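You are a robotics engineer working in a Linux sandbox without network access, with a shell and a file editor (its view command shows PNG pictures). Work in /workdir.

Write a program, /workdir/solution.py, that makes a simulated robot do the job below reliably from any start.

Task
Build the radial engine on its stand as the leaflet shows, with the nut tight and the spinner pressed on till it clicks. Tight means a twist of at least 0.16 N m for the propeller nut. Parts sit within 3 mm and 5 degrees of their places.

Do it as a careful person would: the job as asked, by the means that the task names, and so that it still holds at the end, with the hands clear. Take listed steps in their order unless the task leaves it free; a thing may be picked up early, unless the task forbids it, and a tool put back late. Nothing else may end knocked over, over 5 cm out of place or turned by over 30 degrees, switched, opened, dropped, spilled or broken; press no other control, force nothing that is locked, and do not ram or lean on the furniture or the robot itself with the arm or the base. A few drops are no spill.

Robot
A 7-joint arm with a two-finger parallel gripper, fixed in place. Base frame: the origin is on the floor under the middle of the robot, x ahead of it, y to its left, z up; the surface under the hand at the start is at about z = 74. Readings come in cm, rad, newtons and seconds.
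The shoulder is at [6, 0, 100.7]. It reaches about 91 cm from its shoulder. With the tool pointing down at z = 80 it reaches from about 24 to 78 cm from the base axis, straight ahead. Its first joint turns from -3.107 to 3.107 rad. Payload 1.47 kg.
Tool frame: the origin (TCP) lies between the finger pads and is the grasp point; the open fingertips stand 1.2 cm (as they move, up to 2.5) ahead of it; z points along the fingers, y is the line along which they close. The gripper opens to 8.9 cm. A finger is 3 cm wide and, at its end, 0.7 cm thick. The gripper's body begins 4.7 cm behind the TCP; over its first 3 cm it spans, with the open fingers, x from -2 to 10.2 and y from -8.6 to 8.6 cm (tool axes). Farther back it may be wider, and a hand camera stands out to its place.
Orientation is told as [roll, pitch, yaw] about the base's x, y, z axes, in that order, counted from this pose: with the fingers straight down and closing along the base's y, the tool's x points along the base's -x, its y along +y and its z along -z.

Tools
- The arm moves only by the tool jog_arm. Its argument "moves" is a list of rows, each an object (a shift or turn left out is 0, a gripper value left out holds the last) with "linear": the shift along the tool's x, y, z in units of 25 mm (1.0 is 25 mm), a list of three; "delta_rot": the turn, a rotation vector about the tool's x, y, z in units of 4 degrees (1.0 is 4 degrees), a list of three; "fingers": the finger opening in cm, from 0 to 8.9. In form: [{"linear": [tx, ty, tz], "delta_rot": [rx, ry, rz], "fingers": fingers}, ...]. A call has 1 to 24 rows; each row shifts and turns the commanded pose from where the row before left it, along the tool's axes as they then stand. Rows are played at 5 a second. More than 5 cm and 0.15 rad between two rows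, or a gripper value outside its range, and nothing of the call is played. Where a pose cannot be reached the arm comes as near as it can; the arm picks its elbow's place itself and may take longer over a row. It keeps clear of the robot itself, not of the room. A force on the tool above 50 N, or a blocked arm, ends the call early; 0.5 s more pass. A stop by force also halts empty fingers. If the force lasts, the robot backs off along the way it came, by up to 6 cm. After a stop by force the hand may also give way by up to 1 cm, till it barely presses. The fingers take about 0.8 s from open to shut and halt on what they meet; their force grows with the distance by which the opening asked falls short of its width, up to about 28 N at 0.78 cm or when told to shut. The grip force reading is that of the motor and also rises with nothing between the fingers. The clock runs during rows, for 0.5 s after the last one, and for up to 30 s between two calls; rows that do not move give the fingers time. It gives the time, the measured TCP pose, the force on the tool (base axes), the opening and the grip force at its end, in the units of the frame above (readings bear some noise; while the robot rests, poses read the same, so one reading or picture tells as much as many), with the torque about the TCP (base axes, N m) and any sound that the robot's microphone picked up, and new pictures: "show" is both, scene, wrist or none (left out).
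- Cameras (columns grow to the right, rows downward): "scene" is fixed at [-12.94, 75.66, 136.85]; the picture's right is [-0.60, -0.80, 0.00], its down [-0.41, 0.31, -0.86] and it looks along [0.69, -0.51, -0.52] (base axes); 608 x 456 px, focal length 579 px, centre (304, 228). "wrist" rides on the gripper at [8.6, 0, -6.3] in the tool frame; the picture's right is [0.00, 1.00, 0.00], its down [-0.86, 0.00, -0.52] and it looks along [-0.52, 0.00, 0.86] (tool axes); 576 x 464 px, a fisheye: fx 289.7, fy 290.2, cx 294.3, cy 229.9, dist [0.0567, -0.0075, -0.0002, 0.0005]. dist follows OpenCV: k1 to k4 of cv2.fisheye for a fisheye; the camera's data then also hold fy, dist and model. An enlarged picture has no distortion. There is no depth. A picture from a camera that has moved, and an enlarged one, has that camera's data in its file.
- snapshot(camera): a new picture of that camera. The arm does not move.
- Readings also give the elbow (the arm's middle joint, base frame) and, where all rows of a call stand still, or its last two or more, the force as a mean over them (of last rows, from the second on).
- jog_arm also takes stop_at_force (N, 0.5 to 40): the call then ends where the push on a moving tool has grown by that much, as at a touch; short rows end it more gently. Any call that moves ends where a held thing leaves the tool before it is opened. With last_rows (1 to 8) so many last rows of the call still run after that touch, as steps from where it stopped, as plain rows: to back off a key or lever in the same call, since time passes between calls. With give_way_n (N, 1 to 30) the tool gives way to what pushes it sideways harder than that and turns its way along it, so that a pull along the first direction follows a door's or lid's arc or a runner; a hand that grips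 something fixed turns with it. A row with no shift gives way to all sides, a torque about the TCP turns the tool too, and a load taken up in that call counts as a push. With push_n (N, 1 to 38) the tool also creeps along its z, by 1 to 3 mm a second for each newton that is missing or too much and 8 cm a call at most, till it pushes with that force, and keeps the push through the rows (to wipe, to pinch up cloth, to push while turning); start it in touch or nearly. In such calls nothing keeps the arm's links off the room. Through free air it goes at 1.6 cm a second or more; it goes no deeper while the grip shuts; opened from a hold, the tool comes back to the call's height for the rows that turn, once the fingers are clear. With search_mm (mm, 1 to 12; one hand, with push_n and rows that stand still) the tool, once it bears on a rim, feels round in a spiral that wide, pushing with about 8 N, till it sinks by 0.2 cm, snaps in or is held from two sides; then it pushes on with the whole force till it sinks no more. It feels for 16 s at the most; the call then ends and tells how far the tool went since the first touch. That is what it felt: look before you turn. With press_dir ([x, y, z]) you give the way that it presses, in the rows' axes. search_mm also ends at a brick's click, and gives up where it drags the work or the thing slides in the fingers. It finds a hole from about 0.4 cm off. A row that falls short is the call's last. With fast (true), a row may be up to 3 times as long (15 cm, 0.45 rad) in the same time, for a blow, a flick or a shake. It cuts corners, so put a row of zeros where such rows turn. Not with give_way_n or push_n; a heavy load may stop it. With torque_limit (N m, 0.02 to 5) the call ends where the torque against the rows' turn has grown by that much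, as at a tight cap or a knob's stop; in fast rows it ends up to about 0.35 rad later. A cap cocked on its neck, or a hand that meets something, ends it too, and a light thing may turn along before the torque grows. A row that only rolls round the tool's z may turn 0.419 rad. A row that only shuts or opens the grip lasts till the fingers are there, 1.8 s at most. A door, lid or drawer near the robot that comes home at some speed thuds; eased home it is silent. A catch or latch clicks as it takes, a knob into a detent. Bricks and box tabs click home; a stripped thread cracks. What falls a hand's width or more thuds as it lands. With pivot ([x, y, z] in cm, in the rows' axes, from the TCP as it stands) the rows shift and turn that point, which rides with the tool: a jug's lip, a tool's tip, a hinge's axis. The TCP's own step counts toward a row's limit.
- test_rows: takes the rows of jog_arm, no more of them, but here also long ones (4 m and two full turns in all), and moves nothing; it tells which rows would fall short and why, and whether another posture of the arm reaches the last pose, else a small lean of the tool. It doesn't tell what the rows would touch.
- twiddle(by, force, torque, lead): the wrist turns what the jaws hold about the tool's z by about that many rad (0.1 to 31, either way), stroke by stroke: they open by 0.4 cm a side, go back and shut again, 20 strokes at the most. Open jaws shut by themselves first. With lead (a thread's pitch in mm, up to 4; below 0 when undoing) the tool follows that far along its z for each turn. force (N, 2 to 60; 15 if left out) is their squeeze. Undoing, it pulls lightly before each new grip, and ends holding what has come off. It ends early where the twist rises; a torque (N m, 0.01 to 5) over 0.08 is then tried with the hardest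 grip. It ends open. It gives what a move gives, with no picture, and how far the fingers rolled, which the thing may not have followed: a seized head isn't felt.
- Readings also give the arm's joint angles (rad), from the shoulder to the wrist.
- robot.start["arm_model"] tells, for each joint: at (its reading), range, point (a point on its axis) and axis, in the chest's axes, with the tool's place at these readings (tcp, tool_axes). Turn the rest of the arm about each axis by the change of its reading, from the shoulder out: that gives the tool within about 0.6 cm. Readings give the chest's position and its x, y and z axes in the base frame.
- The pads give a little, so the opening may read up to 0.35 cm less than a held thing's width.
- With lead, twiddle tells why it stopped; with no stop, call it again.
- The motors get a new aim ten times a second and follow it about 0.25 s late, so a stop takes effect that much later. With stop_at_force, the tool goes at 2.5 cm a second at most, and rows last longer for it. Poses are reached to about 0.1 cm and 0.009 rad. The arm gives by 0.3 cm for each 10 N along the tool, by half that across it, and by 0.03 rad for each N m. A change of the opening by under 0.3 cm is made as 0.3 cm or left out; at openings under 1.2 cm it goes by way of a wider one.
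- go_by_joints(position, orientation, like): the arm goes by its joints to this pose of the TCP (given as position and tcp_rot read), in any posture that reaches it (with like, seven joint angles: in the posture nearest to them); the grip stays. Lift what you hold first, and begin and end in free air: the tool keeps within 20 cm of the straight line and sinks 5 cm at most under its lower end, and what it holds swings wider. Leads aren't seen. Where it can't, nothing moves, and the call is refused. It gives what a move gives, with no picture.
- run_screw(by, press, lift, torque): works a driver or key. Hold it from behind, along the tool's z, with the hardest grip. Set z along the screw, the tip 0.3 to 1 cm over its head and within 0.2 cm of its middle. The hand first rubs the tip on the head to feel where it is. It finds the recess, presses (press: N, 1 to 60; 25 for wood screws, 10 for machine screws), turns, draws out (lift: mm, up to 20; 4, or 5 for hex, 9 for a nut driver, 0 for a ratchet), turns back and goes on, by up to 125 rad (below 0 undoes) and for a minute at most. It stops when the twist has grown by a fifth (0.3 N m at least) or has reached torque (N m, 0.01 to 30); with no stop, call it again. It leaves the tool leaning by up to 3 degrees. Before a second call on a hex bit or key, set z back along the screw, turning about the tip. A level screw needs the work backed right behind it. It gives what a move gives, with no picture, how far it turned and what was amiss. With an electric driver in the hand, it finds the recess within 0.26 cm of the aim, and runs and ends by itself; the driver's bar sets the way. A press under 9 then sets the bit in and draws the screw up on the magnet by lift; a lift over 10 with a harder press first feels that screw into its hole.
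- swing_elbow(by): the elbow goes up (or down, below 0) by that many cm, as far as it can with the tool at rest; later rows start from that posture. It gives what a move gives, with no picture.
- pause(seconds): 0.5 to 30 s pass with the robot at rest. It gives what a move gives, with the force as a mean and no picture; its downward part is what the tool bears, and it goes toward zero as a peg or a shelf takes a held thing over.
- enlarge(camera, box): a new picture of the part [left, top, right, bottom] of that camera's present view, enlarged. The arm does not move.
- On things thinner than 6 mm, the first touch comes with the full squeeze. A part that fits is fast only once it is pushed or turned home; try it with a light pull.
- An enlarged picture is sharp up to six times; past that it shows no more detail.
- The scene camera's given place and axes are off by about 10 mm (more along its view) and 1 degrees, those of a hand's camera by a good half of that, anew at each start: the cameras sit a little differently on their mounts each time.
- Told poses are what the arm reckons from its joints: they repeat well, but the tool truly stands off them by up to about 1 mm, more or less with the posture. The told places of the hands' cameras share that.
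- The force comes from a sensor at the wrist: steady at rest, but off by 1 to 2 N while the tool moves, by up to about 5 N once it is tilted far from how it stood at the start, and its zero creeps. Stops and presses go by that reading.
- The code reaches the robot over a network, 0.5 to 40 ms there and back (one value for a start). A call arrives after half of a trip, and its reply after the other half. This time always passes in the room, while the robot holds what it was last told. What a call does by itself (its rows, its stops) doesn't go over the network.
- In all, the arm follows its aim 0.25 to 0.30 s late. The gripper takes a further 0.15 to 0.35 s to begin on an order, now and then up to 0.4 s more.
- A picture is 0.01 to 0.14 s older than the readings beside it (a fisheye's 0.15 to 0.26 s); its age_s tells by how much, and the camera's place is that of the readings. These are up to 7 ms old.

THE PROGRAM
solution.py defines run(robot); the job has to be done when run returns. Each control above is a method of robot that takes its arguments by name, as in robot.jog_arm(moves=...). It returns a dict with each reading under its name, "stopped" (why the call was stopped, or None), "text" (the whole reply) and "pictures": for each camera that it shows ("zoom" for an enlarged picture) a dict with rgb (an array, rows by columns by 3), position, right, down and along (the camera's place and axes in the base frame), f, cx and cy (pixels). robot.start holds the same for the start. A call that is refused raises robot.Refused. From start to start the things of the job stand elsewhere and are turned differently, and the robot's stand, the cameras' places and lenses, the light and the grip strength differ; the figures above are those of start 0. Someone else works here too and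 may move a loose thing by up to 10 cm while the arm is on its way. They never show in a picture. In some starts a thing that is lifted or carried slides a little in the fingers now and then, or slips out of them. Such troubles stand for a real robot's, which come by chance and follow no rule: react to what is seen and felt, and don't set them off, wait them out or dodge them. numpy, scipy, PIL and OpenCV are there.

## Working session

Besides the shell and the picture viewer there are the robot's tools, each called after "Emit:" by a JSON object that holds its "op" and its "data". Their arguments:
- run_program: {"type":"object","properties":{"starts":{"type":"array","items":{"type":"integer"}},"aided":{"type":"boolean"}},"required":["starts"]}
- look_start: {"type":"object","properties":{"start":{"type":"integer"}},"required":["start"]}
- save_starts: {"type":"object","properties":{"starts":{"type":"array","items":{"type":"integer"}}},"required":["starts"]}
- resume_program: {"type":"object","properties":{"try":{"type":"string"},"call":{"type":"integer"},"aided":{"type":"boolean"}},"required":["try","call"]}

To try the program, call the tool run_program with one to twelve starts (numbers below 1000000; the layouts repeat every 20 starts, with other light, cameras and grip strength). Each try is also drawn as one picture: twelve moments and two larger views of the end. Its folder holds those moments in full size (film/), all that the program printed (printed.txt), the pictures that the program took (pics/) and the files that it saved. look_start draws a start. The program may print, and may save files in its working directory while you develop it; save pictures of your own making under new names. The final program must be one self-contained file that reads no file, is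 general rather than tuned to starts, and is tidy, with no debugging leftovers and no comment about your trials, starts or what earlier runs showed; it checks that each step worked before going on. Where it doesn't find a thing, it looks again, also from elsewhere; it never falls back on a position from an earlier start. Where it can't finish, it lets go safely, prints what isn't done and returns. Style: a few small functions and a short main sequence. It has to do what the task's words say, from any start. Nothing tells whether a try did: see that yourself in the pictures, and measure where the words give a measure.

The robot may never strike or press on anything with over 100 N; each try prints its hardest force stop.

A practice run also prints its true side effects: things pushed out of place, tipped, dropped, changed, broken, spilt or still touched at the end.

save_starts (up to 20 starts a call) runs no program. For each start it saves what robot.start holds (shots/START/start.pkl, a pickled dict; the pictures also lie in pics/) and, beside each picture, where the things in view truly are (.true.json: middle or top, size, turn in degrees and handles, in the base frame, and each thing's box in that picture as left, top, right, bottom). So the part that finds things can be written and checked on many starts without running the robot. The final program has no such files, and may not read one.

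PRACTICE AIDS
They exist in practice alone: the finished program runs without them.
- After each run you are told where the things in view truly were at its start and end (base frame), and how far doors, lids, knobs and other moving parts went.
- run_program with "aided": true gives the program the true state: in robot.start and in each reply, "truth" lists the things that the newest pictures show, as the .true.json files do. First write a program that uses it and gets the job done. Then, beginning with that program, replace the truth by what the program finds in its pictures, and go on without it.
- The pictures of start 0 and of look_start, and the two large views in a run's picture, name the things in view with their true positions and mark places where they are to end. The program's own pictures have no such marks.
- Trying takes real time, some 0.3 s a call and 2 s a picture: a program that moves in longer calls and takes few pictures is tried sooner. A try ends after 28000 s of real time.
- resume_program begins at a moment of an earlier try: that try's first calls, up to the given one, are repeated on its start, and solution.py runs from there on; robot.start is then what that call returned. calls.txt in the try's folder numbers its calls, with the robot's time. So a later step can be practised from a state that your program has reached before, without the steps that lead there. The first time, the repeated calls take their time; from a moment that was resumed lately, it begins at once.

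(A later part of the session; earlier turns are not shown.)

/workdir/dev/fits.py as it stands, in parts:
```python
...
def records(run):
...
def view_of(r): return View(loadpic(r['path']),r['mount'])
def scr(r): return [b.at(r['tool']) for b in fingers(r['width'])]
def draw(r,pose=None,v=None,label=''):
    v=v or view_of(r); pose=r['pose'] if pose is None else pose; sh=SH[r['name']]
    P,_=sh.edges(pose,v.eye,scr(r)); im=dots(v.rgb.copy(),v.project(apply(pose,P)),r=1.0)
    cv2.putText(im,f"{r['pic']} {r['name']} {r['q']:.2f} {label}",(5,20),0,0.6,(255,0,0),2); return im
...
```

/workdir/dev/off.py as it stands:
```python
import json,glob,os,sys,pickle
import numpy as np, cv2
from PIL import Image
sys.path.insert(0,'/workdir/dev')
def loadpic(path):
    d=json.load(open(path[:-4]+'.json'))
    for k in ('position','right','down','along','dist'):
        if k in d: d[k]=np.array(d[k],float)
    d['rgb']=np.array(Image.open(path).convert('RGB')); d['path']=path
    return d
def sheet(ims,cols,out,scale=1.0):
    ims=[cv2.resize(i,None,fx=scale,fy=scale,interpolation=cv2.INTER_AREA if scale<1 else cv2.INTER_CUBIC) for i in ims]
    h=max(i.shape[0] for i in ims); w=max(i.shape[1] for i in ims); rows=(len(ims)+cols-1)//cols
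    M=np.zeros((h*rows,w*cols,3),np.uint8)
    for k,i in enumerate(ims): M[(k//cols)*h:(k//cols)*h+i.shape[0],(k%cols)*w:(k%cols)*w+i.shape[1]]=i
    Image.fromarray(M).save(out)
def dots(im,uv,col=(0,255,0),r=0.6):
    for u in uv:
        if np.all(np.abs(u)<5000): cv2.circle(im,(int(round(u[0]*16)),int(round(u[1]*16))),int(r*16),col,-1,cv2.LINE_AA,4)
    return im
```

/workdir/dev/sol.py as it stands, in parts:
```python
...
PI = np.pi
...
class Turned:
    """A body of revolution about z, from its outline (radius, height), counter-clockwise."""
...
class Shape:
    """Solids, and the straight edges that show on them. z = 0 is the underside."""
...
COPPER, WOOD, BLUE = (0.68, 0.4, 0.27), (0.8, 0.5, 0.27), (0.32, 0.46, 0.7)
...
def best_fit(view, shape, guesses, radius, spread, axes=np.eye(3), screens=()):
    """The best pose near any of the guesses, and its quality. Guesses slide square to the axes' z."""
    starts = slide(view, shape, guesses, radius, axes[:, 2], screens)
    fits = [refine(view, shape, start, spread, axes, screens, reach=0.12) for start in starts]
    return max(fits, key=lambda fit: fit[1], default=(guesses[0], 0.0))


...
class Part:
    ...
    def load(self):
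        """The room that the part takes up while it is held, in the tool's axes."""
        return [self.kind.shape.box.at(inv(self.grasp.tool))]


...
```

```bash
cd /workdir && ls runs | tail -6 && for s in 2 3 4; do echo "=== $s"; grep -n -B6 -A3 "TROUBLE" runs/019_start$s/log.txt | cut -c1-250 | head -40; done
```

```text
017_start0
018_start0
019_start1
019_start2
019_start3
019_start4
=== 2
83-[199 t324] sink (0.0s) True goal -0.10 h -0.02
84-[205 t331]   fit cylinder q=0.84 d=[ 0.02 -0.01 -0.12] r(deg)=[-0.44 -1.71  0.01] err [-0.2   0.1   0.01] yaw 0.4 truetilt 2
85-[205 t331] install (0.5s) =====cylinder
86-[205 t331] CHECKPOINT cylinder
87-[207 t336] withdraw (0.0s) post [  0.62  48.01 105.07  -1.57  -0.    -0.  ] w 8.85 q [-0.59 -0.    1.21  1.8  -0.    1.34 -1.57] F [-0.2, -0.3, -0.3]
88-[211 t341]   fit cylinder q=0.82 d=[-0.    0.13 -0.03] r(deg)=[ 0.   -0.    5.08] err [-0.28  0.07  0.01] yaw 0.3 truetilt 0
89:[216 t349] take TROUBLE the cylinder was missed post [ 0.95 64.24 76.78 -0.89  0.    0.  ] w 0.0 q [ 0.45  0.99  0.74  1.38 -0.7   1.04 -0.53] F [-0.2, -0.5, -0.8]
90-[219 t352] clear_hand (0.0s) post [ 0.96 64.23 85.8  -0.89 -0.   -0.  ] w 0.82 q [ 0.44  0.85  0.79  1.34 -0.62  1.2  -0.56] F [-0.3, -0.1, -0.5]
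91-[221 t358] withdraw (0.0s) post [  0.96  48.01 104.99  -1.57  -0.     0.  ] w 0.82 q [ 0.66  0.    0.29  1.8   0.    1.34 -1.57] F [-0.3, -0.4, -0.6]
92-[239 t387]   TRUTH aust ring[52.0, 25.0, 76.3]/0 cam gear[52.0, 25.0, 79.3]/0 nose case[60.8, -19.0, 75.5]/0 tion ring[61.2, -1.8, 74.5]/0 ve washer[48.6, -12.9, 74.5]/0 propeller[62.6, 55.5, 74.6]/0 re washer[47.9, -6.8, 74.4]/0  cylinder[55.6, 2
=== 3
14-[54 t98]   fit exhaust ring q=0.69 d=[0.12 0.06 0.05] r(deg)=[ 0. -0. -0.] err [ 0.06  0.04 -0.2 ] yaw 0.0 truetilt 0
15-[60 t108] take (0.0s) exhaust ring post [ 0.79 45.33 80.61  1.56  0.   -0.  ] w 1.4 q [ 1.01  0.21 -0.22  2.3   0.08  0.63  1.5 ] F [0.1, -0.3, -0.8]
16-[65 t116] set_down (0.0s) post [ 0.79 45.16 84.65  1.56  0.    0.  ] w 3.0 q [ 1.01  0.12 -0.21  2.28  0.03  0.75  1.54] F [-0.1, 0.0, 0.0]
17-[69 t121]   fit exhaust ring q=0.70 d=[0.13 0.04 0.04] r(deg)=[ 0. -0. -0.] err [-0.03  0.02 -0.21] yaw 0.0 truetilt 0
18-[75 t131] take (0.0s) exhaust ring post [ 0.79 45.25 80.61  1.56 -0.    0.  ] w 1.4 q [ 1.04  0.21 -0.24  2.3   0.08  0.64  1.5 ] F [0.1, 0.0, -0.7]
19-[80 t140] set_down (0.0s) post [ 0.79 45.14 84.72  1.56 -0.   -0.01] w 3.0 q [ 1.03  0.12 -0.24  2.28  0.05  0.75  1.52] F [-0.1, -0.1, -0.1]
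20:[80 t140] install TROUBLE the exhaust ring cannot be taken from above post [ 0.79 45.14 84.72  1.56 -0.   -0.01] w 3.0 q [ 1.03  0.12 -0.24  2.28  0.05  0.75  1.52] F [-0.1, -0.1, -0.1]
21-[83 t144] clear_hand (0.0s) post [ 0.79 45.16 93.68  1.56 -0.   -0.01] w 3.78 q [ 1.02 -0.02 -0.23  2.16  0.    1.01  1.55] F [0.1, 0.3, 0.0]
22-[84 t145] withdraw (0.0s) post [  0.79  45.23 105.02   1.57   0.    -0.  ] w 3.78 q [ 1.   -0.09 -0.2   1.9  -0.02  1.33  1.59] F [0.4, -0.2, 0.0]
23-[102 t176]   TRUTH aust ring[41.5, 36.2, 74.7]/0 cam gear[11.3, 42.5, 75.7]/0 nose case[27.8, 30.4, 75.5]/0 tion ring[57.7, 10.7, 74.5]/0 ve washer[40.6, 21.2, 74.5]/0 propeller[14.4, 79.4, 74.6]/0 re washer[63.6, 25.3, 74.4]/0  cylinder[27.5, 63.
24-[102 t176] find_parts (5.1s) exhaust rin[41.9 35.9] propeller[14.4 78.7] nose case[28.2 30.4] ignition ri[57.7 10.4] cylinder[ 6.5 58.6] cylinder[ 9.3 67.6] cylinder[10.1 52.5] cylinder[-1.1 64.7] cylinder[17.  36.7] cylinder[27.9 63.3] cylinder[ 
25-[102 t176] CHECKPOINT exhaust ring
26:[103 t183] withdraw TROUBLE go_by_joints was refused: it found no way there; nothing moved post [  2.06  48.04 105.02   1.57   0.    -0.  ] w 3.78 q [ 0.53  0.15  1.62  1.8  -0.15  1.35  1.69] F [0.3, -0.5, -0.1]
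27-[106 t187] clear_hand (0.0s) post [  2.06  48.04 114.     1.57   0.    -0.  ] w 4.6 q [ 0.77  0.19  1.44  1.5  -0.18  1.61  1.71] F [0.1, 0.0, 0.1]
28:[107 t188] withdraw TROUBLE go_by_joints was refused: it found no way there; nothing moved post [  2.06  47.94 105.     1.57  -0.01  -0.  ] w 4.6 q [ 0.58  0.14  1.55  1.79 -0.14  1.36  1.68] F [0.3, -0.2, 0.0]
29-[110 t192] clear_hand (0.0s) post [  2.06  47.95 114.     1.57  -0.01  -0.  ] w 5.38 q [ 0.8   0.19  1.42  1.49 -0.19  1.63  1.72] F [0.4, -0.3, 0.0]
30:[111 t194] withdraw TROUBLE go_by_joints was refused: it found no way there; nothing moved post [  2.06  47.92 104.98   1.57   0.    -0.  ] w 5.38 q [ 0.52  0.18  1.64  1.8  -0.18  1.35  1.71] F [0.0, -0.3, 0.0]
31-[114 t198] clear_hand (0.0s) post [  2.06  47.98 114.01   1.57   0.    -0.  ] w 6.2 q [ 0.76  0.19  1.46  1.5  -0.19  1.62  1.72] F [0.2, 0.1, -0.1]
32:[115 t199] withdraw TROUBLE go_by_joints was refused: it found no way there; nothing moved post [  2.06  47.97 105.     1.57  -0.    -0.  ] w 6.2 q [ 0.55  0.16  1.6   1.8  -0.16  1.35  1.69] F [0.1, -0.4, 0.1]
33-[118 t203] clear_hand (0.0s) post [  2.06  47.95 113.97   1.57  -0.    -0.  ] w 6.98 q [ 0.78  0.2   1.44  1.49 -0.19  1.62  1.71] F [0.0, -0.3, 0.0]
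34:[119 t205] withdraw TROUBLE go_by_joints was refused: it found no way there; nothing moved post [  2.06  47.99 105.08   1.57  -0.    -0.  ] w 6.98 q [ 0.55  0.13  1.59  1.8  -0.14  1.35  1.67] F [-0.3, 0.0, -0.1]
35:[120 t206] withdraw TROUBLE go_by_joints was refused: it found no way there; nothing moved post [  2.06  47.96 105.05   1.58   0.     0.01] w 6.98 q [ 0.5   0.13  1.63  1.8  -0.13  1.34  1.68] F [0.2, -0.3, -0.1]
=== 4
99-[220 t364] sink (0.0s) True goal 0.40 h 0.42
100-[221 t365] sink (0.0s) True goal -0.10 h 0.00
101-[227 t372]   fit cylinder q=0.82 d=[-0.02 -0.07 -0.09] r(deg)=[-0.16 -0.25 -0.02] err [-0.14  0.05 -0.03] yaw 0.2 truetilt 2
102-[227 t372] install (0.6s) =====cylinder
103-[227 t372] CHECKPOINT cylinder
104-[231 t378]   fit cylinder q=0.79 d=[0.04 0.1  0.  ] r(deg)=[-0.    0.    5.83] err [-0.18  0.05 -0.04] yaw -0.6 truetilt 0
105:[236 t386] take TROUBLE the cylinder was missed post [ 0.76 79.11 76.82  0.04  0.    0.4 ] w 0.0 q [ 0.7   1.18  0.11  0.93 -0.17  0.64  0.12] F [-0.6, 0.8, 2.5]
106-[239 t390] clear_hand (0.0s) post [ 0.76 77.88 85.39  0.04  0.    0.4 ] w 0.81 q [ 0.69  0.97  0.13  1.06 -0.17  0.73  0.12] F [0.3, 0.1, 0.0]
107-[240 t394] withdraw (0.0s) post [  0.76  47.93 104.88   1.57   0.     0.  ] w 0.81 q [ 0.9  -0.   -0.14  1.81 -0.    1.33  1.58] F [0.1, -0.2, 0.1]
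108-[258 t424]   TRUTH aust ring[61.9, 20.2, 76.3]/0 cam gear[62.0, 20.0, 79.3]/0 nose case[57.7, -9.5, 75.5]/0 tion ring[62.4, 2.5, 74.5]/0 ve washer[54.4, 30.1, 74.5]/0 propeller[70.9, 43.1, 74.6]/0 re washer[66.4, -6.9, 74.4]/0  cylinder[60.7, 14.
109-[258 t424] find_parts (5.1s) propeller[70.4 43. ] nose case[57.6 -9.5] ignition ri[62.2  2.3] cylinder[53.9 63.7] cylinder[66.4 61. ] spinner[ 48.5 -15.1] pressure wa[66.  -6.8] propeller n[45.4 -7.3] drive washe[54.3 30.1]
110-[258 t424] CHECKPOINT cylinder
111-[263 t442]   fit cylinder q=0.80 d=[ 0.5   0.65 -0.08] r(deg)=[0.   0.   3.95] err [-0.25  0.01 -0.11] yaw -0.5 truetilt 0
112:[263 t442] install TROUBLE the hand cannot get at the cylinder post [ 0.81 78.15 81.21  0.19  0.    1.  ] w 8.88 q [ 1.35  1.31 -1.12  1.33 -0.96 -0.46  1.93] F [0.1, 0.1, -0.1]
113-[266 t446] clear_hand (0.0s) post [ 0.81 75.69 88.9   0.19  0.    1.  ] w 8.88 q [ 1.44  1.1  -1.14  1.48 -1.15 -0.47  1.97] F [-0.1, 0.3, -0.2]
114-[267 t450] withdraw (0.0s) post [  0.81  47.94 105.01   1.57   0.    -0.  ] w 8.88 q [ 0.97  0.   -0.16  1.8   0.    1.34  1.57] F [0.1, -0.3, 0.2]
115-[285 t480]   TRUTH aust ring[61.9, 20.2, 76.3]/0 cam gear[62.0, 20.0, 79.3]/0 nose case[57.7, -9.5, 75.5]/0 tion ring[62.4, 2.5, 74.5]/0 ve washer[54.4, 30.1, 74.5]/0 propeller[70.9, 43.1, 74.6]/0 re washer[66.4, -6.9, 74.4]/0  cylinder[60.7, 14.
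116-[285 t480] find_parts (4.6s) propeller[70.4 43.2] nose case[57.6 -9.5] ignition ri[62.2  2.3] cylinder[53.7 63.3] cylinder[66.9 61.6] spinner[ 48.5 -15.1] pressure wa[66.2 -6.8] propeller n[45.4 -7.3] drive washe[54.3 30.3]
117-[285 t480] CHECKPOINT cylinder
118:[285 t480] install TROUBLE the hand cannot get at the cylinder post [ -0.55  57.39 104.74   1.69  -0.     0.25] w 8.88 q [ 0.04  0.45 -0.67  1.32  0.03  1.48  1.65] F [0.0, -0.3, 0.4]
119-[288 t488] clear_hand (0.0s) post [ -0.54  57.51 113.69   1.7   -0.     0.25] w 8.88 q [-0.09  0.57 -0.65  0.86  0.09  1.81  1.6 ] F [-0.2, -0.5, 0.1]
120-[290 t492] withdraw (0.0s) post [ -0.53  47.96 104.98   1.58   0.    -0.  ] w 8.88 q [ 0.11 -0.01 -0.65  1.81 -0.    1.33  1.58] F [0.2, -0.4, 0.2]
121-[308 t520]   TRUTH aust ring[61.9, 20.2, 76.3]/0 cam gear[62.0, 20.0, 79.3]/0 nose case[57.7, -9.5, 75.5]/0 tion ring[62.4, 2.5, 74.5]/0 ve washer[54.4, 30.1, 74.5]/0 propeller[70.9, 43.1, 74.6]/0 re washer[66.4, -6.9, 74.4]/0  cylinder[60.7, 14.
122-[308 t520] find_parts (4.4s) propeller[70.4 43. ] nose case[57.6 -9.5] ignition ri[62.2  2.5] cylinder[53.7 63.5] cylinder[66.6 61.2] spinner[ 48.5 -15.1] pressure wa[66.2 -6.8] propeller n[45.4 -7.3] drive washe[54.3 30.3]
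123-[308 t520] CHECKPOINT cylinder
124-[312 t530]   fit cylinder q=0.82 d=[ 0.32  0.5  -0.03] r(deg)=[0.   0.   3.94] err [-0.23  0.06 -0.07] yaw -0.5 truetilt 0
125:[312 t530] install TROUBLE the hand cannot get at the cylinder post [ 0.81 78.45 80.83  0.18 -0.    1.  ] w 8.88 q [ 0.93  1.02 -0.27  1.16 -2.15  0.01  2.43] F [0.1, 0.2, -0.1]
126-[315 t534] clear_hand (0.0s) post [ 0.81 75.96 88.46  0.19 -0.    1.  ] w 8.88 q [ 1.04  0.82 -0.41  1.35 -2.04 -0.07  2.36] F [0.2, 0.1, -0.2]
127-[316 t538] withdraw (0.0s) post [  0.81  48.05 105.03   1.58  -0.    -0.01] w 8.88 q [0.77 0.01 0.04 1.8  0.01 1.34 1.57] F [0.0, -0.3, 0.3]
128-[334 t568]   TRUTH aust ring[61.9, 20.2, 76.3]/0 cam gear[62.0, 20.0, 79.3]/0 nose case[57.7, -9.5, 75.5]/0 tion ring[62.4, 2.5, 74.5]/0 ve washer[54.4, 30.1, 74.5]/0 propeller[70.9, 43.1, 74.6]/0 re washer[66.4, -6.9, 74.4]/0  cylinder[60.7, 14.
129-[334 t568] find_parts (4.3s) propeller[70.4 43. ] nose case[57.6 -9.5] ignition ri[62.2  2.3] cylinder[53.9 63.7] cylinder[66.4 61. ] spinner[ 48.5 -15.1] pressure wa[66.  -6.8] propeller n[45.4 -7.3] drive washe[54.3 30.1]
130-[334 t568] CHECKPOINT cylinder
131-[339 t584]   fit cylinder q=0.81 d=[ 0.52  0.68 -0.01] r(deg)=[0.   0.   3.96] err [-0.23  0.04 -0.05] yaw -0.5 truetilt 0
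132:[339 t584] install TROUBLE the hand cannot get at the cylinder post [ 0.81 78.21 80.75  0.18 -0.    1.  ] w 8.88 q [ 0.92  1.01 -0.25  1.18 -2.18  0.02  2.44] F [0.0, 0.0, 0.0]
133-[342 t588] clear_hand (0.0s) post [ 0.81 75.67 88.31  0.19 -0.    1.  ] w 8.88 q [ 1.04  0.81 -0.4   1.36 -2.07 -0.05  2.37] F [0.1, -0.1, 0.0]
134-[343 t592] withdraw (0.0s) post [  0.82  48.01 105.     1.57   0.     0.  ] w 8.88 q [ 0.81  0.    0.01  1.8  -0.    1.34  1.58] F [0.0, -0.4, 0.5]
135-[361 t622]   TRUTH aust ring[61.9, 20.2, 76.3]/0 cam gear[62.0, 20.0, 79.3]/0 nose case[57.7, -9.5, 75.5]/0 tion ring[62.4, 2.5, 74.5]/0 ve washer[54.4, 30.1, 74.5]/0 propeller[70.9, 43.1, 74.6]/0 re washer[66.4, -6.9, 74.4]/0  cylinder[60.7, 14.
136-[361 t622] find_parts (4.5s) propeller[70.4 43.2] nose case[57.6 -9.5] ignition ri[62.4  2.5] cylinder[53.7 63.3] cylinder[66.8 61.4] spinner[ 48.5 -15.1] pressure wa[66.2 -6.8] propeller n[45.4 -7.3] drive washe[54.3 30.3]
137-[361 t622] CHECKPOINT cylinder
138-[366 t638]   fit cylinder q=0.81 d=[ 0.12  0.29 -0.03] r(deg)=[0.   0.   3.94] err [-0.23  0.06 -0.07] yaw -0.5 truetilt 0
```

```bash
cd /workdir && grep -h "calibrate" runs/012_start0/log.txt runs/019_start*/log.txt | cut -c1-200; for s in 1 2 3 4; do echo "== $s"; grep "fit " runs/019_start$s/log.txt | grep -v stand | sed 's/.*fit \(.\{8\}\).* q=\(....\).*err \(\[.*\]\).*/\1 \2 \3/' | head -18 | paste - - - ; done; grep -c "feel False" runs/019_start*/log.txt; grep -h "sink.*False\|click_on\|tighten\|twiddle" runs/019_start*/log.txt | cut -c1-200
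```

```text
[36 t66] calibrate (0.0s) mount [ 0.16  0.24 -0.23] [-4.64  6.33 -6.18] stand [52.02 20.14 73.97] 0.15 err 0.49
[35 t66] calibrate (0.0s) mount [-0.25 -0.17 -0.16] [-3.34 14.62 -8.73] stand [ 29.56 -29.73  73.97] -45.03 err 0.35
[36 t67] calibrate (0.0s) mount [ 0.43  0.81 -0.82] [-4.17  3.17 -6.21] stand [51.79 25.12 74.04] 0.15 err 1.46
[35 t63] calibrate (0.0s) mount [0.1  0.11 0.1 ] [ -3.18 -11.48   2.82] stand [26.21 47.27 73.75] 44.83 err 1.30
[35 t66] calibrate (0.0s) mount [0.11 0.47 0.19] [-0.62  5.08 -0.36] stand [61.87 20.12 73.96] -0.21 err 0.56
== 1
exhaust  0.64 [-0.18  0.04  0.06]	exhaust  0.72 [-0.02  0.09  0.1 ]	exhaust  0.61 [-0.18  0.05  0.1 ]
cam gear 0.86 [-0.18 -0.03 -0.03]	cam gear 0.84 [-0.12 -0.08  0.01]	cam gear 0.82 [-0.13  0.04  0.05]
cylinder 0.84 [-0.15 -0.02 -0.03]	cylinder 0.82 [ 0.04 -0.02  0.09]	cylinder 0.85 [-0.07  0.01  0.01]
cylinder 0.81 [-0.13 -0.06 -0.02]	cylinder 0.82 [-0.11  0.01  0.06]	cylinder 0.82 [-0.24  0.08 -0.06]
cylinder 0.83 [-0.1   0.02 -0.03]	cylinder 0.85 [-0.13 -0.03  0.04]	cylinder 0.80 [-0.16  0.06  0.01]
cylinder 0.82 [-0.12 -0.03 -0.04]	cylinder 0.84 [-0.09 -0.07 -0.01]	cylinder 0.81 [-0.23 -0.1  -0.04]
== 2
exhaust  0.36 [ 0.22 -0.05  0.04]	exhaust  0.66 [-0.08  0.19  0.09]	exhaust  0.66 [-0.26  0.07  0.06]
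cam gear 0.86 [-0.19  0.13  0.01]	cam gear 0.87 [-0.23 -0.03 -0.13]	cam gear 0.83 [-0.22  0.11  0.04]
cylinder 0.79 [-0.24  0.1  -0.01]	cylinder 0.85 [-0.16  0.09  0.03]	cylinder 0.85 [-0.2  -0.02 -0.06]
cylinder 0.81 [-0.23  0.1  -0.02]	cylinder 0.84 [-0.13  0.03  0.02]	cylinder 0.86 [-0.21  0.14 -0.05]
cylinder 0.78 [-0.18  0.1  -0.01]	cylinder 0.75 [-0.27  0.14 -0.05]	cylinder 0.79 [-0.2   0.13 -0.01]
cylinder 0.81 [-0.13  0.08 -0.  ]	cylinder 0.86 [-0.27  0.13 -0.04]	cylinder 0.84 [-0.18  0.07 -0.01]
== 3
exhaust  0.69 [ 0.04  0.   -0.22]	exhaust  0.69 [ 0.06  0.04 -0.2 ]	exhaust  0.70 [-0.03  0.02 -0.21]
== 4
exhaust  0.69 [-0.06  0.09  0.04]	exhaust  0.69 [-0.07 -0.11  0.17]	exhaust  0.56 [-0.09  0.03  0.06]
cam gear 0.86 [-0.08  0.02 -0.02]	cam gear 0.85 [-0.17  0.13 -0.04]	cam gear 0.82 [-0.15  0.12  0.06]
cylinder 0.81 [-0.18  0.14 -0.05]	cylinder 0.84 [-0.08  0.1  -0.04]	cylinder 0.83 [-0.08  0.05  0.06]
cylinder 0.83 [-0.2   0.14 -0.05]	cylinder 0.85 [-0.12  0.12 -0.05]	cylinder 0.83 [-0.11  0.1   0.07]
cylinder 0.86 [-0.12  0.09 -0.02]	cylinder 0.81 [-0.16  0.07 -0.03]	cylinder 0.83 [-0.15  0.16  0.07]
cylinder 0.86 [-0.08  0.07 -0.02]	cylinder 0.81 [-0.12  0.04 -0.04]	cylinder 0.79 [-0.06  0.13  0.09]
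runs/019_start1/log.txt:18
runs/019_start2/log.txt:10
runs/019_start3/log.txt:0
runs/019_start4/log.txt:6
[57 t107] sink (0.0s) False goal -0.10 h 0.25
[435 t696]   TEXT twiddle fingers rolled: 13.998 | strokes: 6
[440 t752]   TEXT twiddle fingers rolled: 13.998 | strokes: 6
[445 t810]   STOP twiddle the twist at the wrist rose to the torque asked for [29.68, -29.75, 88.81] F [-0.3, 0.3, -0.2]
[445 t810]   TEXT twiddle fingers rolled: 9.46 | strokes: 6 | stopped: the twist at the wrist rose to the torque asked for
[447 t860] tighten (0.2s) 
[471 t898] click_on (0.0s) True h -0.14
[513 t826]   TEXT twiddle fingers rolled: 13.998 | strokes: 6
[518 t881]   TEXT twiddle fingers rolled: 13.998 | strokes: 6
[523 t938]   STOP twiddle the twist at the wrist rose to the torque asked for [51.89, 25.08, 88.82] F [-0.8, -0.5, -0.1]
[523 t938]   TEXT twiddle fingers rolled: 9.477 | strokes: 6 | stopped: the twist at the wrist rose to the torque asked for
[525 t988] tighten (0.2s) 
[548 t1020] click_on (0.0s) True h -0.10
[57 t112] sink (0.0s) False goal -0.10 h 0.25
```

```bash
cd /workdir && python - <<'EOF'
import pickle,numpy as np
np.set_printoptions(suppress=True,precision=3,linewidth=200)
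s=pickle.load(open('shots/4/start.pkl','rb'))
m=s['arm_model']
print(m.keys() if isinstance(m,dict) else type(m))
print(m)
print({k:v for k,v in s.items() if k not in('pictures','arm_model','text','truth')})
EOF
```

```text
dict_keys(['at', 'range', 'point', 'axis', 'slides', 'tcp', 'tool_axes'])
{'at': [0.69324, -0.11589, -0.00646, 1.9902, -0.00175, 1.26711, -2.45638], 'range': [[-3.05433, 3.05433], [-2.02458, 2.05949], [-3.05433, 3.05433], [-0.05236, 3.15905], [-3.05433, 3.05433], [-1.65806, 3.10669], [-3.05433, 3.05433]], 'point': [[6.0, 0.0, 0.0], [6.0, 0.0, 0.0], [3.39, -2.17, 29.1], [7.43, 1.14, 29.71], [34.49, 23.34, 26.87], [34.49, 23.34, 26.87], [40.37, 28.15, 17.17]], 'axis': [[0.0, 0.0, 1.0], [-0.6391, 0.7692, 0.0], [-0.089, -0.0739, 0.9933], [-0.6341, 0.7732, 0.0007], [0.7378, 0.6053, -0.2988], [-0.6345, 0.7729, -0.0009], [0.0008, -0.0005, -1.0]], 'slides': [False, False, False, False, False, False, False], 'tcp': [40.38, 28.15, 2.19], 'tool_axes': [[-1.0, -0.0021, -0.0007], [-0.0021, 1.0, -0.0005], [0.0008, -0.0005, -1.0]]}
{'stopped': None, 'clock': 0.0, 'position': [40.37, 28.17, 102.9], 'tcp_rot': [0.0, 0.0, 0.002], 'force': [0.0, 0.0, 0.0], 'moment': [0.0, 0.0, 0.0], 'grip_width': 8.88, 'finger_force': 0.0, 'joint angles': [0.693, -0.115, -0.007, 1.99, -0.002, 1.267, -2.456], 'elbow': [7.39, 1.09, 130.39], 'chest position': [0.02, -0.01, 100.71], 'chest axes': [[1.0, 0.0004, 0.0], [-0.0004, 1.0, 0.0], [0.0, 0.0, 1.0]]}
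```

```bash
cd /workdir && grep -h "fit stand" runs/019_start[23]/log.txt | cut -c1-200; cd dev; cat > show.py <<'EOF'
from fits import *
ims=[]
for a in sys.argv[1:]:
    run,sel=a.split(':'); R=records(run)
    for s in sel.split(','):
        ims+=[draw(r) for r in R if (str(r['pic'])==s if s.isdigit() else s in r['name'])]
ims=ims[:12]; n=len(ims)
sheet(ims,min(n,3 if n<=6 else 4),'/workdir/v/a.png',0.9 if n<=6 else 0.65)
EOF
python show.py 019_start2:stand,exhaust 019_start3:stand
```

```text
[24 t46]   fit stand q=0.57 d=[-1.09  0.86 -0.84] r(deg)=[  1.37   0.3  -25.74] 
[27 t52]   fit stand q=0.83 d=[ 0.4   0.2  -0.28] r(deg)=[-1.75 -0.26 -0.14] 
[30 t58]   fit stand q=0.80 d=[-0.56  0.98 -0.07] r(deg)=[0.57 0.01 0.1 ] 
[33 t63]   fit stand q=0.71 d=[-0.83 -0.58 -0.07] r(deg)=[ 0.02  0.48 -0.04] 
[36 t67]   fit stand q=0.79 d=[-0.26 -0.34  0.23] r(deg)=[-0.17  0.33  0.1 ] 
[23 t42]   fit stand q=0.41 d=[-1.78 -0.51 -0.17] r(deg)=[  0.65  -0.77 -26.08] 
[26 t48]   fit stand q=0.75 d=[ 0.42  0.22 -0.1 ] r(deg)=[ 0.12  0.85 -0.29] 
[29 t53]   fit stand q=0.76 d=[ 0.29 -0.16 -0.05] r(deg)=[-0.63 -0.68  0.14] 
[32 t58]   fit stand q=0.81 d=[-0.21 -0.24 -0.02] r(deg)=[-0.68  0.49  0.07] 
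[35 t63]   fit stand q=0.79 d=[-0.05 -0.07  0.09] r(deg)=[ 0.03  0.61 -0.05] 
```

View /workdir/v/a.png

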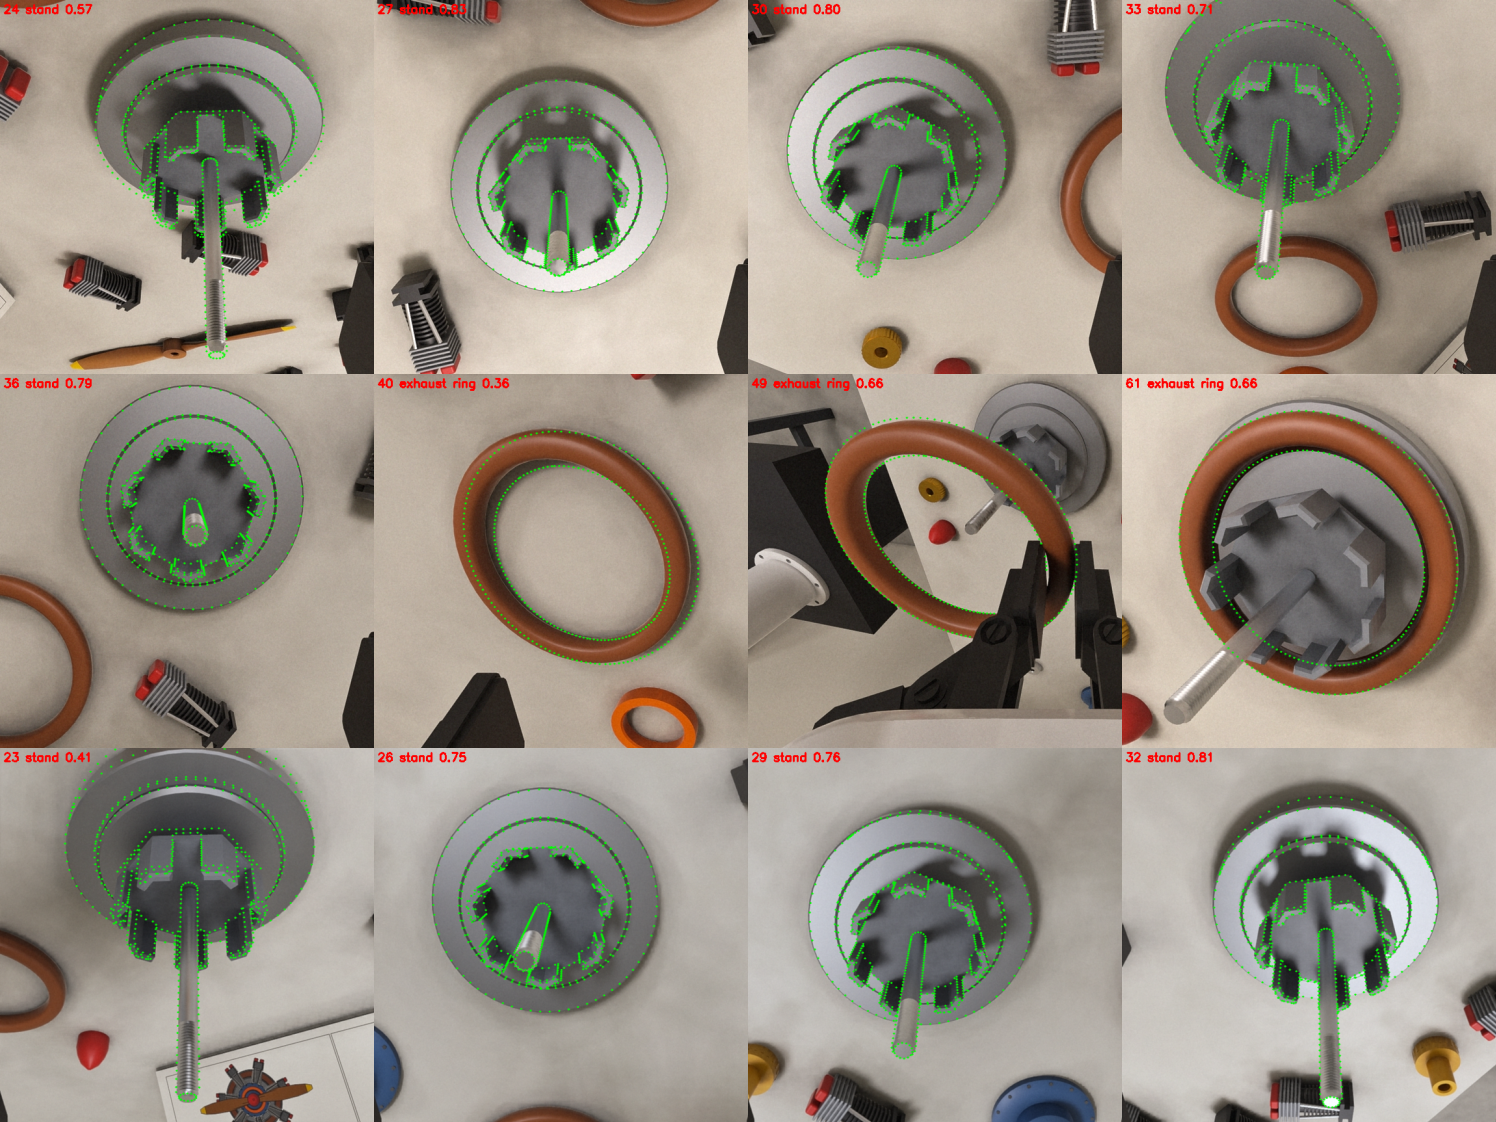

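```bash
cd /workdir && grep -h "fit exh" runs/019_start*/log.txt | cut -c1-200; cd dev; cat > t11.py <<'EOF'
from fits import *
import sol
recs=[r for run in ('012','019_start1','019_start2','019_start3','019_start4') for r in records(run) if r['name']=='exhaust ring']
print([t for t in recs[0]['truth'] if 'exh' in t['name']])
V=[view_of(r) for r in recs]
for R,a,b in [(5.5,0.7,0.7),(5.45,0.7,0.7),(5.55,0.7,0.7),(5.5,0.65,0.65),(5.5,0.75,0.75),(5.5,0.65,0.7),(5.5,0.7,0.65),(5.55,0.65,0.65),(5.45,0.65,0.65),(5.5,0.6,0.6)]:
    sh=Shape([Turned([(R+a*np.cos(t),0.7+b*np.sin(t)) for t in np.arange(24)*PI/12],COPPER)])
    qs=[]
    for r,v in zip(recs,V):
        p=r['pose']
        for k in range(2): p,q=best_fit(v,sh,[p],0.6,r['spread'],r['axes'],scr(r))
        qs.append(q)
    print(R,a,b,np.array(qs),np.mean(qs).round(3))
EOF
python t11.py
```

```text
[39 t78]   fit exhaust ring q=0.64 d=[-0.07  0.28  0.1 ] r(deg)=[ 0.  0. -0.] err [-0.18  0.04  0.06] yaw 0.0 truetilt 0
[48 t92]   fit exhaust ring q=0.72 d=[ 0.11 -0.13 -0.06] r(deg)=[-0.27 -0.03  0.  ] err [-0.02  0.09  0.1 ] yaw 0.0 truetilt 0
[63 t115]   fit exhaust ring q=0.61 d=[-0.1  -0.06  0.13] r(deg)=[-0.56  0.83 -0.  ] err [-0.18  0.05  0.1 ] yaw 0.0 truetilt 0
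[40 t79]   fit exhaust ring q=0.36 d=[0.31 0.21 0.  ] r(deg)=[ 0.  0. -0.] err [ 0.22 -0.05  0.04] yaw 0.0 truetilt 0
[49 t93]   fit exhaust ring q=0.66 d=[ 0.17 -0.1  -0.05] r(deg)=[ 0.56  0.09 -0.  ] err [-0.08  0.19  0.09] yaw 0.0 truetilt 0
[61 t112]   fit exhaust ring q=0.66 d=[-0.13 -0.06  0.02] r(deg)=[-0.85  0.68 -0.  ] err [-0.26  0.07  0.06] yaw 0.0 truetilt 0
[39 t75]   fit exhaust ring q=0.69 d=[-0.23  0.21  0.04] r(deg)=[ 0. -0. -0.] err [ 0.04  0.   -0.22] yaw 0.0 truetilt 0
[54 t98]   fit exhaust ring q=0.69 d=[0.12 0.06 0.05] r(deg)=[ 0. -0. -0.] err [ 0.06  0.04 -0.2 ] yaw 0.0 truetilt 0
[69 t121]   fit exhaust ring q=0.70 d=[0.13 0.04 0.04] r(deg)=[ 0. -0. -0.] err [-0.03  0.02 -0.21] yaw 0.0 truetilt 0
[39 t80]   fit exhaust ring q=0.69 d=[0.16 0.19 0.08] r(deg)=[ 0. -0. -0.] err [-0.06  0.09  0.04] yaw 0.0 truetilt 0
[48 t96]   fit exhaust ring q=0.69 d=[ 0.17  0.13 -0.14] r(deg)=[-0.59 -0.53  0.01] err [-0.07 -0.11  0.17] yaw 0.0 truetilt 0
[63 t120]   fit exhaust ring q=0.56 d=[0.01 0.14 0.1 ] r(deg)=[ 1.6  -0.08 -0.  ] err [-0.09  0.03  0.06] yaw 0.0 truetilt 0
[{'name': 'exhaust ring', 'centre': [55.4, 3.5, 74.7], 'size': [12.4, 12.4, 1.4], 'yaw': -147.0, 'tilt': 0, 'foot_top_z': [74.0, 75.4]}]
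5.5 0.7 0.7 [0.85 0.65 0.63 0.69 0.72 0.61 0.69 0.67 0.67 0.69 0.7  0.7  0.72 0.7  0.56] 0.682
5.45 0.7 0.7 [0.82 0.66 0.63 0.69 0.72 0.61 0.42 0.69 0.66 0.69 0.69 0.7  0.71 0.73 0.54] 0.664
5.55 0.7 0.7 [0.86 0.62 0.62 0.69 0.7  0.59 0.7  0.63 0.67 0.63 0.62 0.6  0.61 0.66 0.56] 0.65
5.5 0.65 0.65 [0.64 0.58 0.67 0.51 0.52 0.64 0.5  0.57 0.66 0.55 0.54 0.54 0.55 0.56 0.64] 0.578
5.5 0.75 0.75 [0.6  0.61 0.56 0.6  0.56 0.62 0.46 0.65 0.64 0.49 0.48 0.5  0.64 0.58 0.52] 0.569
5.5 0.65 0.7 [0.72 0.59 0.67 0.63 0.7  0.65 0.56 0.62 0.68 0.66 0.67 0.67 0.67 0.68 0.65] 0.655
5.5 0.7 0.65 [0.8  0.58 0.61 0.63 0.57 0.6  0.62 0.55 0.66 0.65 0.65 0.65 0.65 0.55 0.55] 0.621
5.55 0.65 0.65 [0.63 0.57 0.66 0.52 0.52 0.68 0.53 0.57 0.65 0.61 0.59 0.6  0.6  0.56 0.65] 0.597
5.45 0.65 0.65 [0.55 0.58 0.66 0.47 0.55 0.64 0.4  0.57 0.57 0.49 0.47 0.47 0.43 0.53 0.57] 0.53
5.5 0.6 0.6 [0.49 0.67 0.71 0.6  0.62 0.67 0.5  0.68 0.6  0.55 0.55 0.56 0.45 0.63 0.71] 0.598
```

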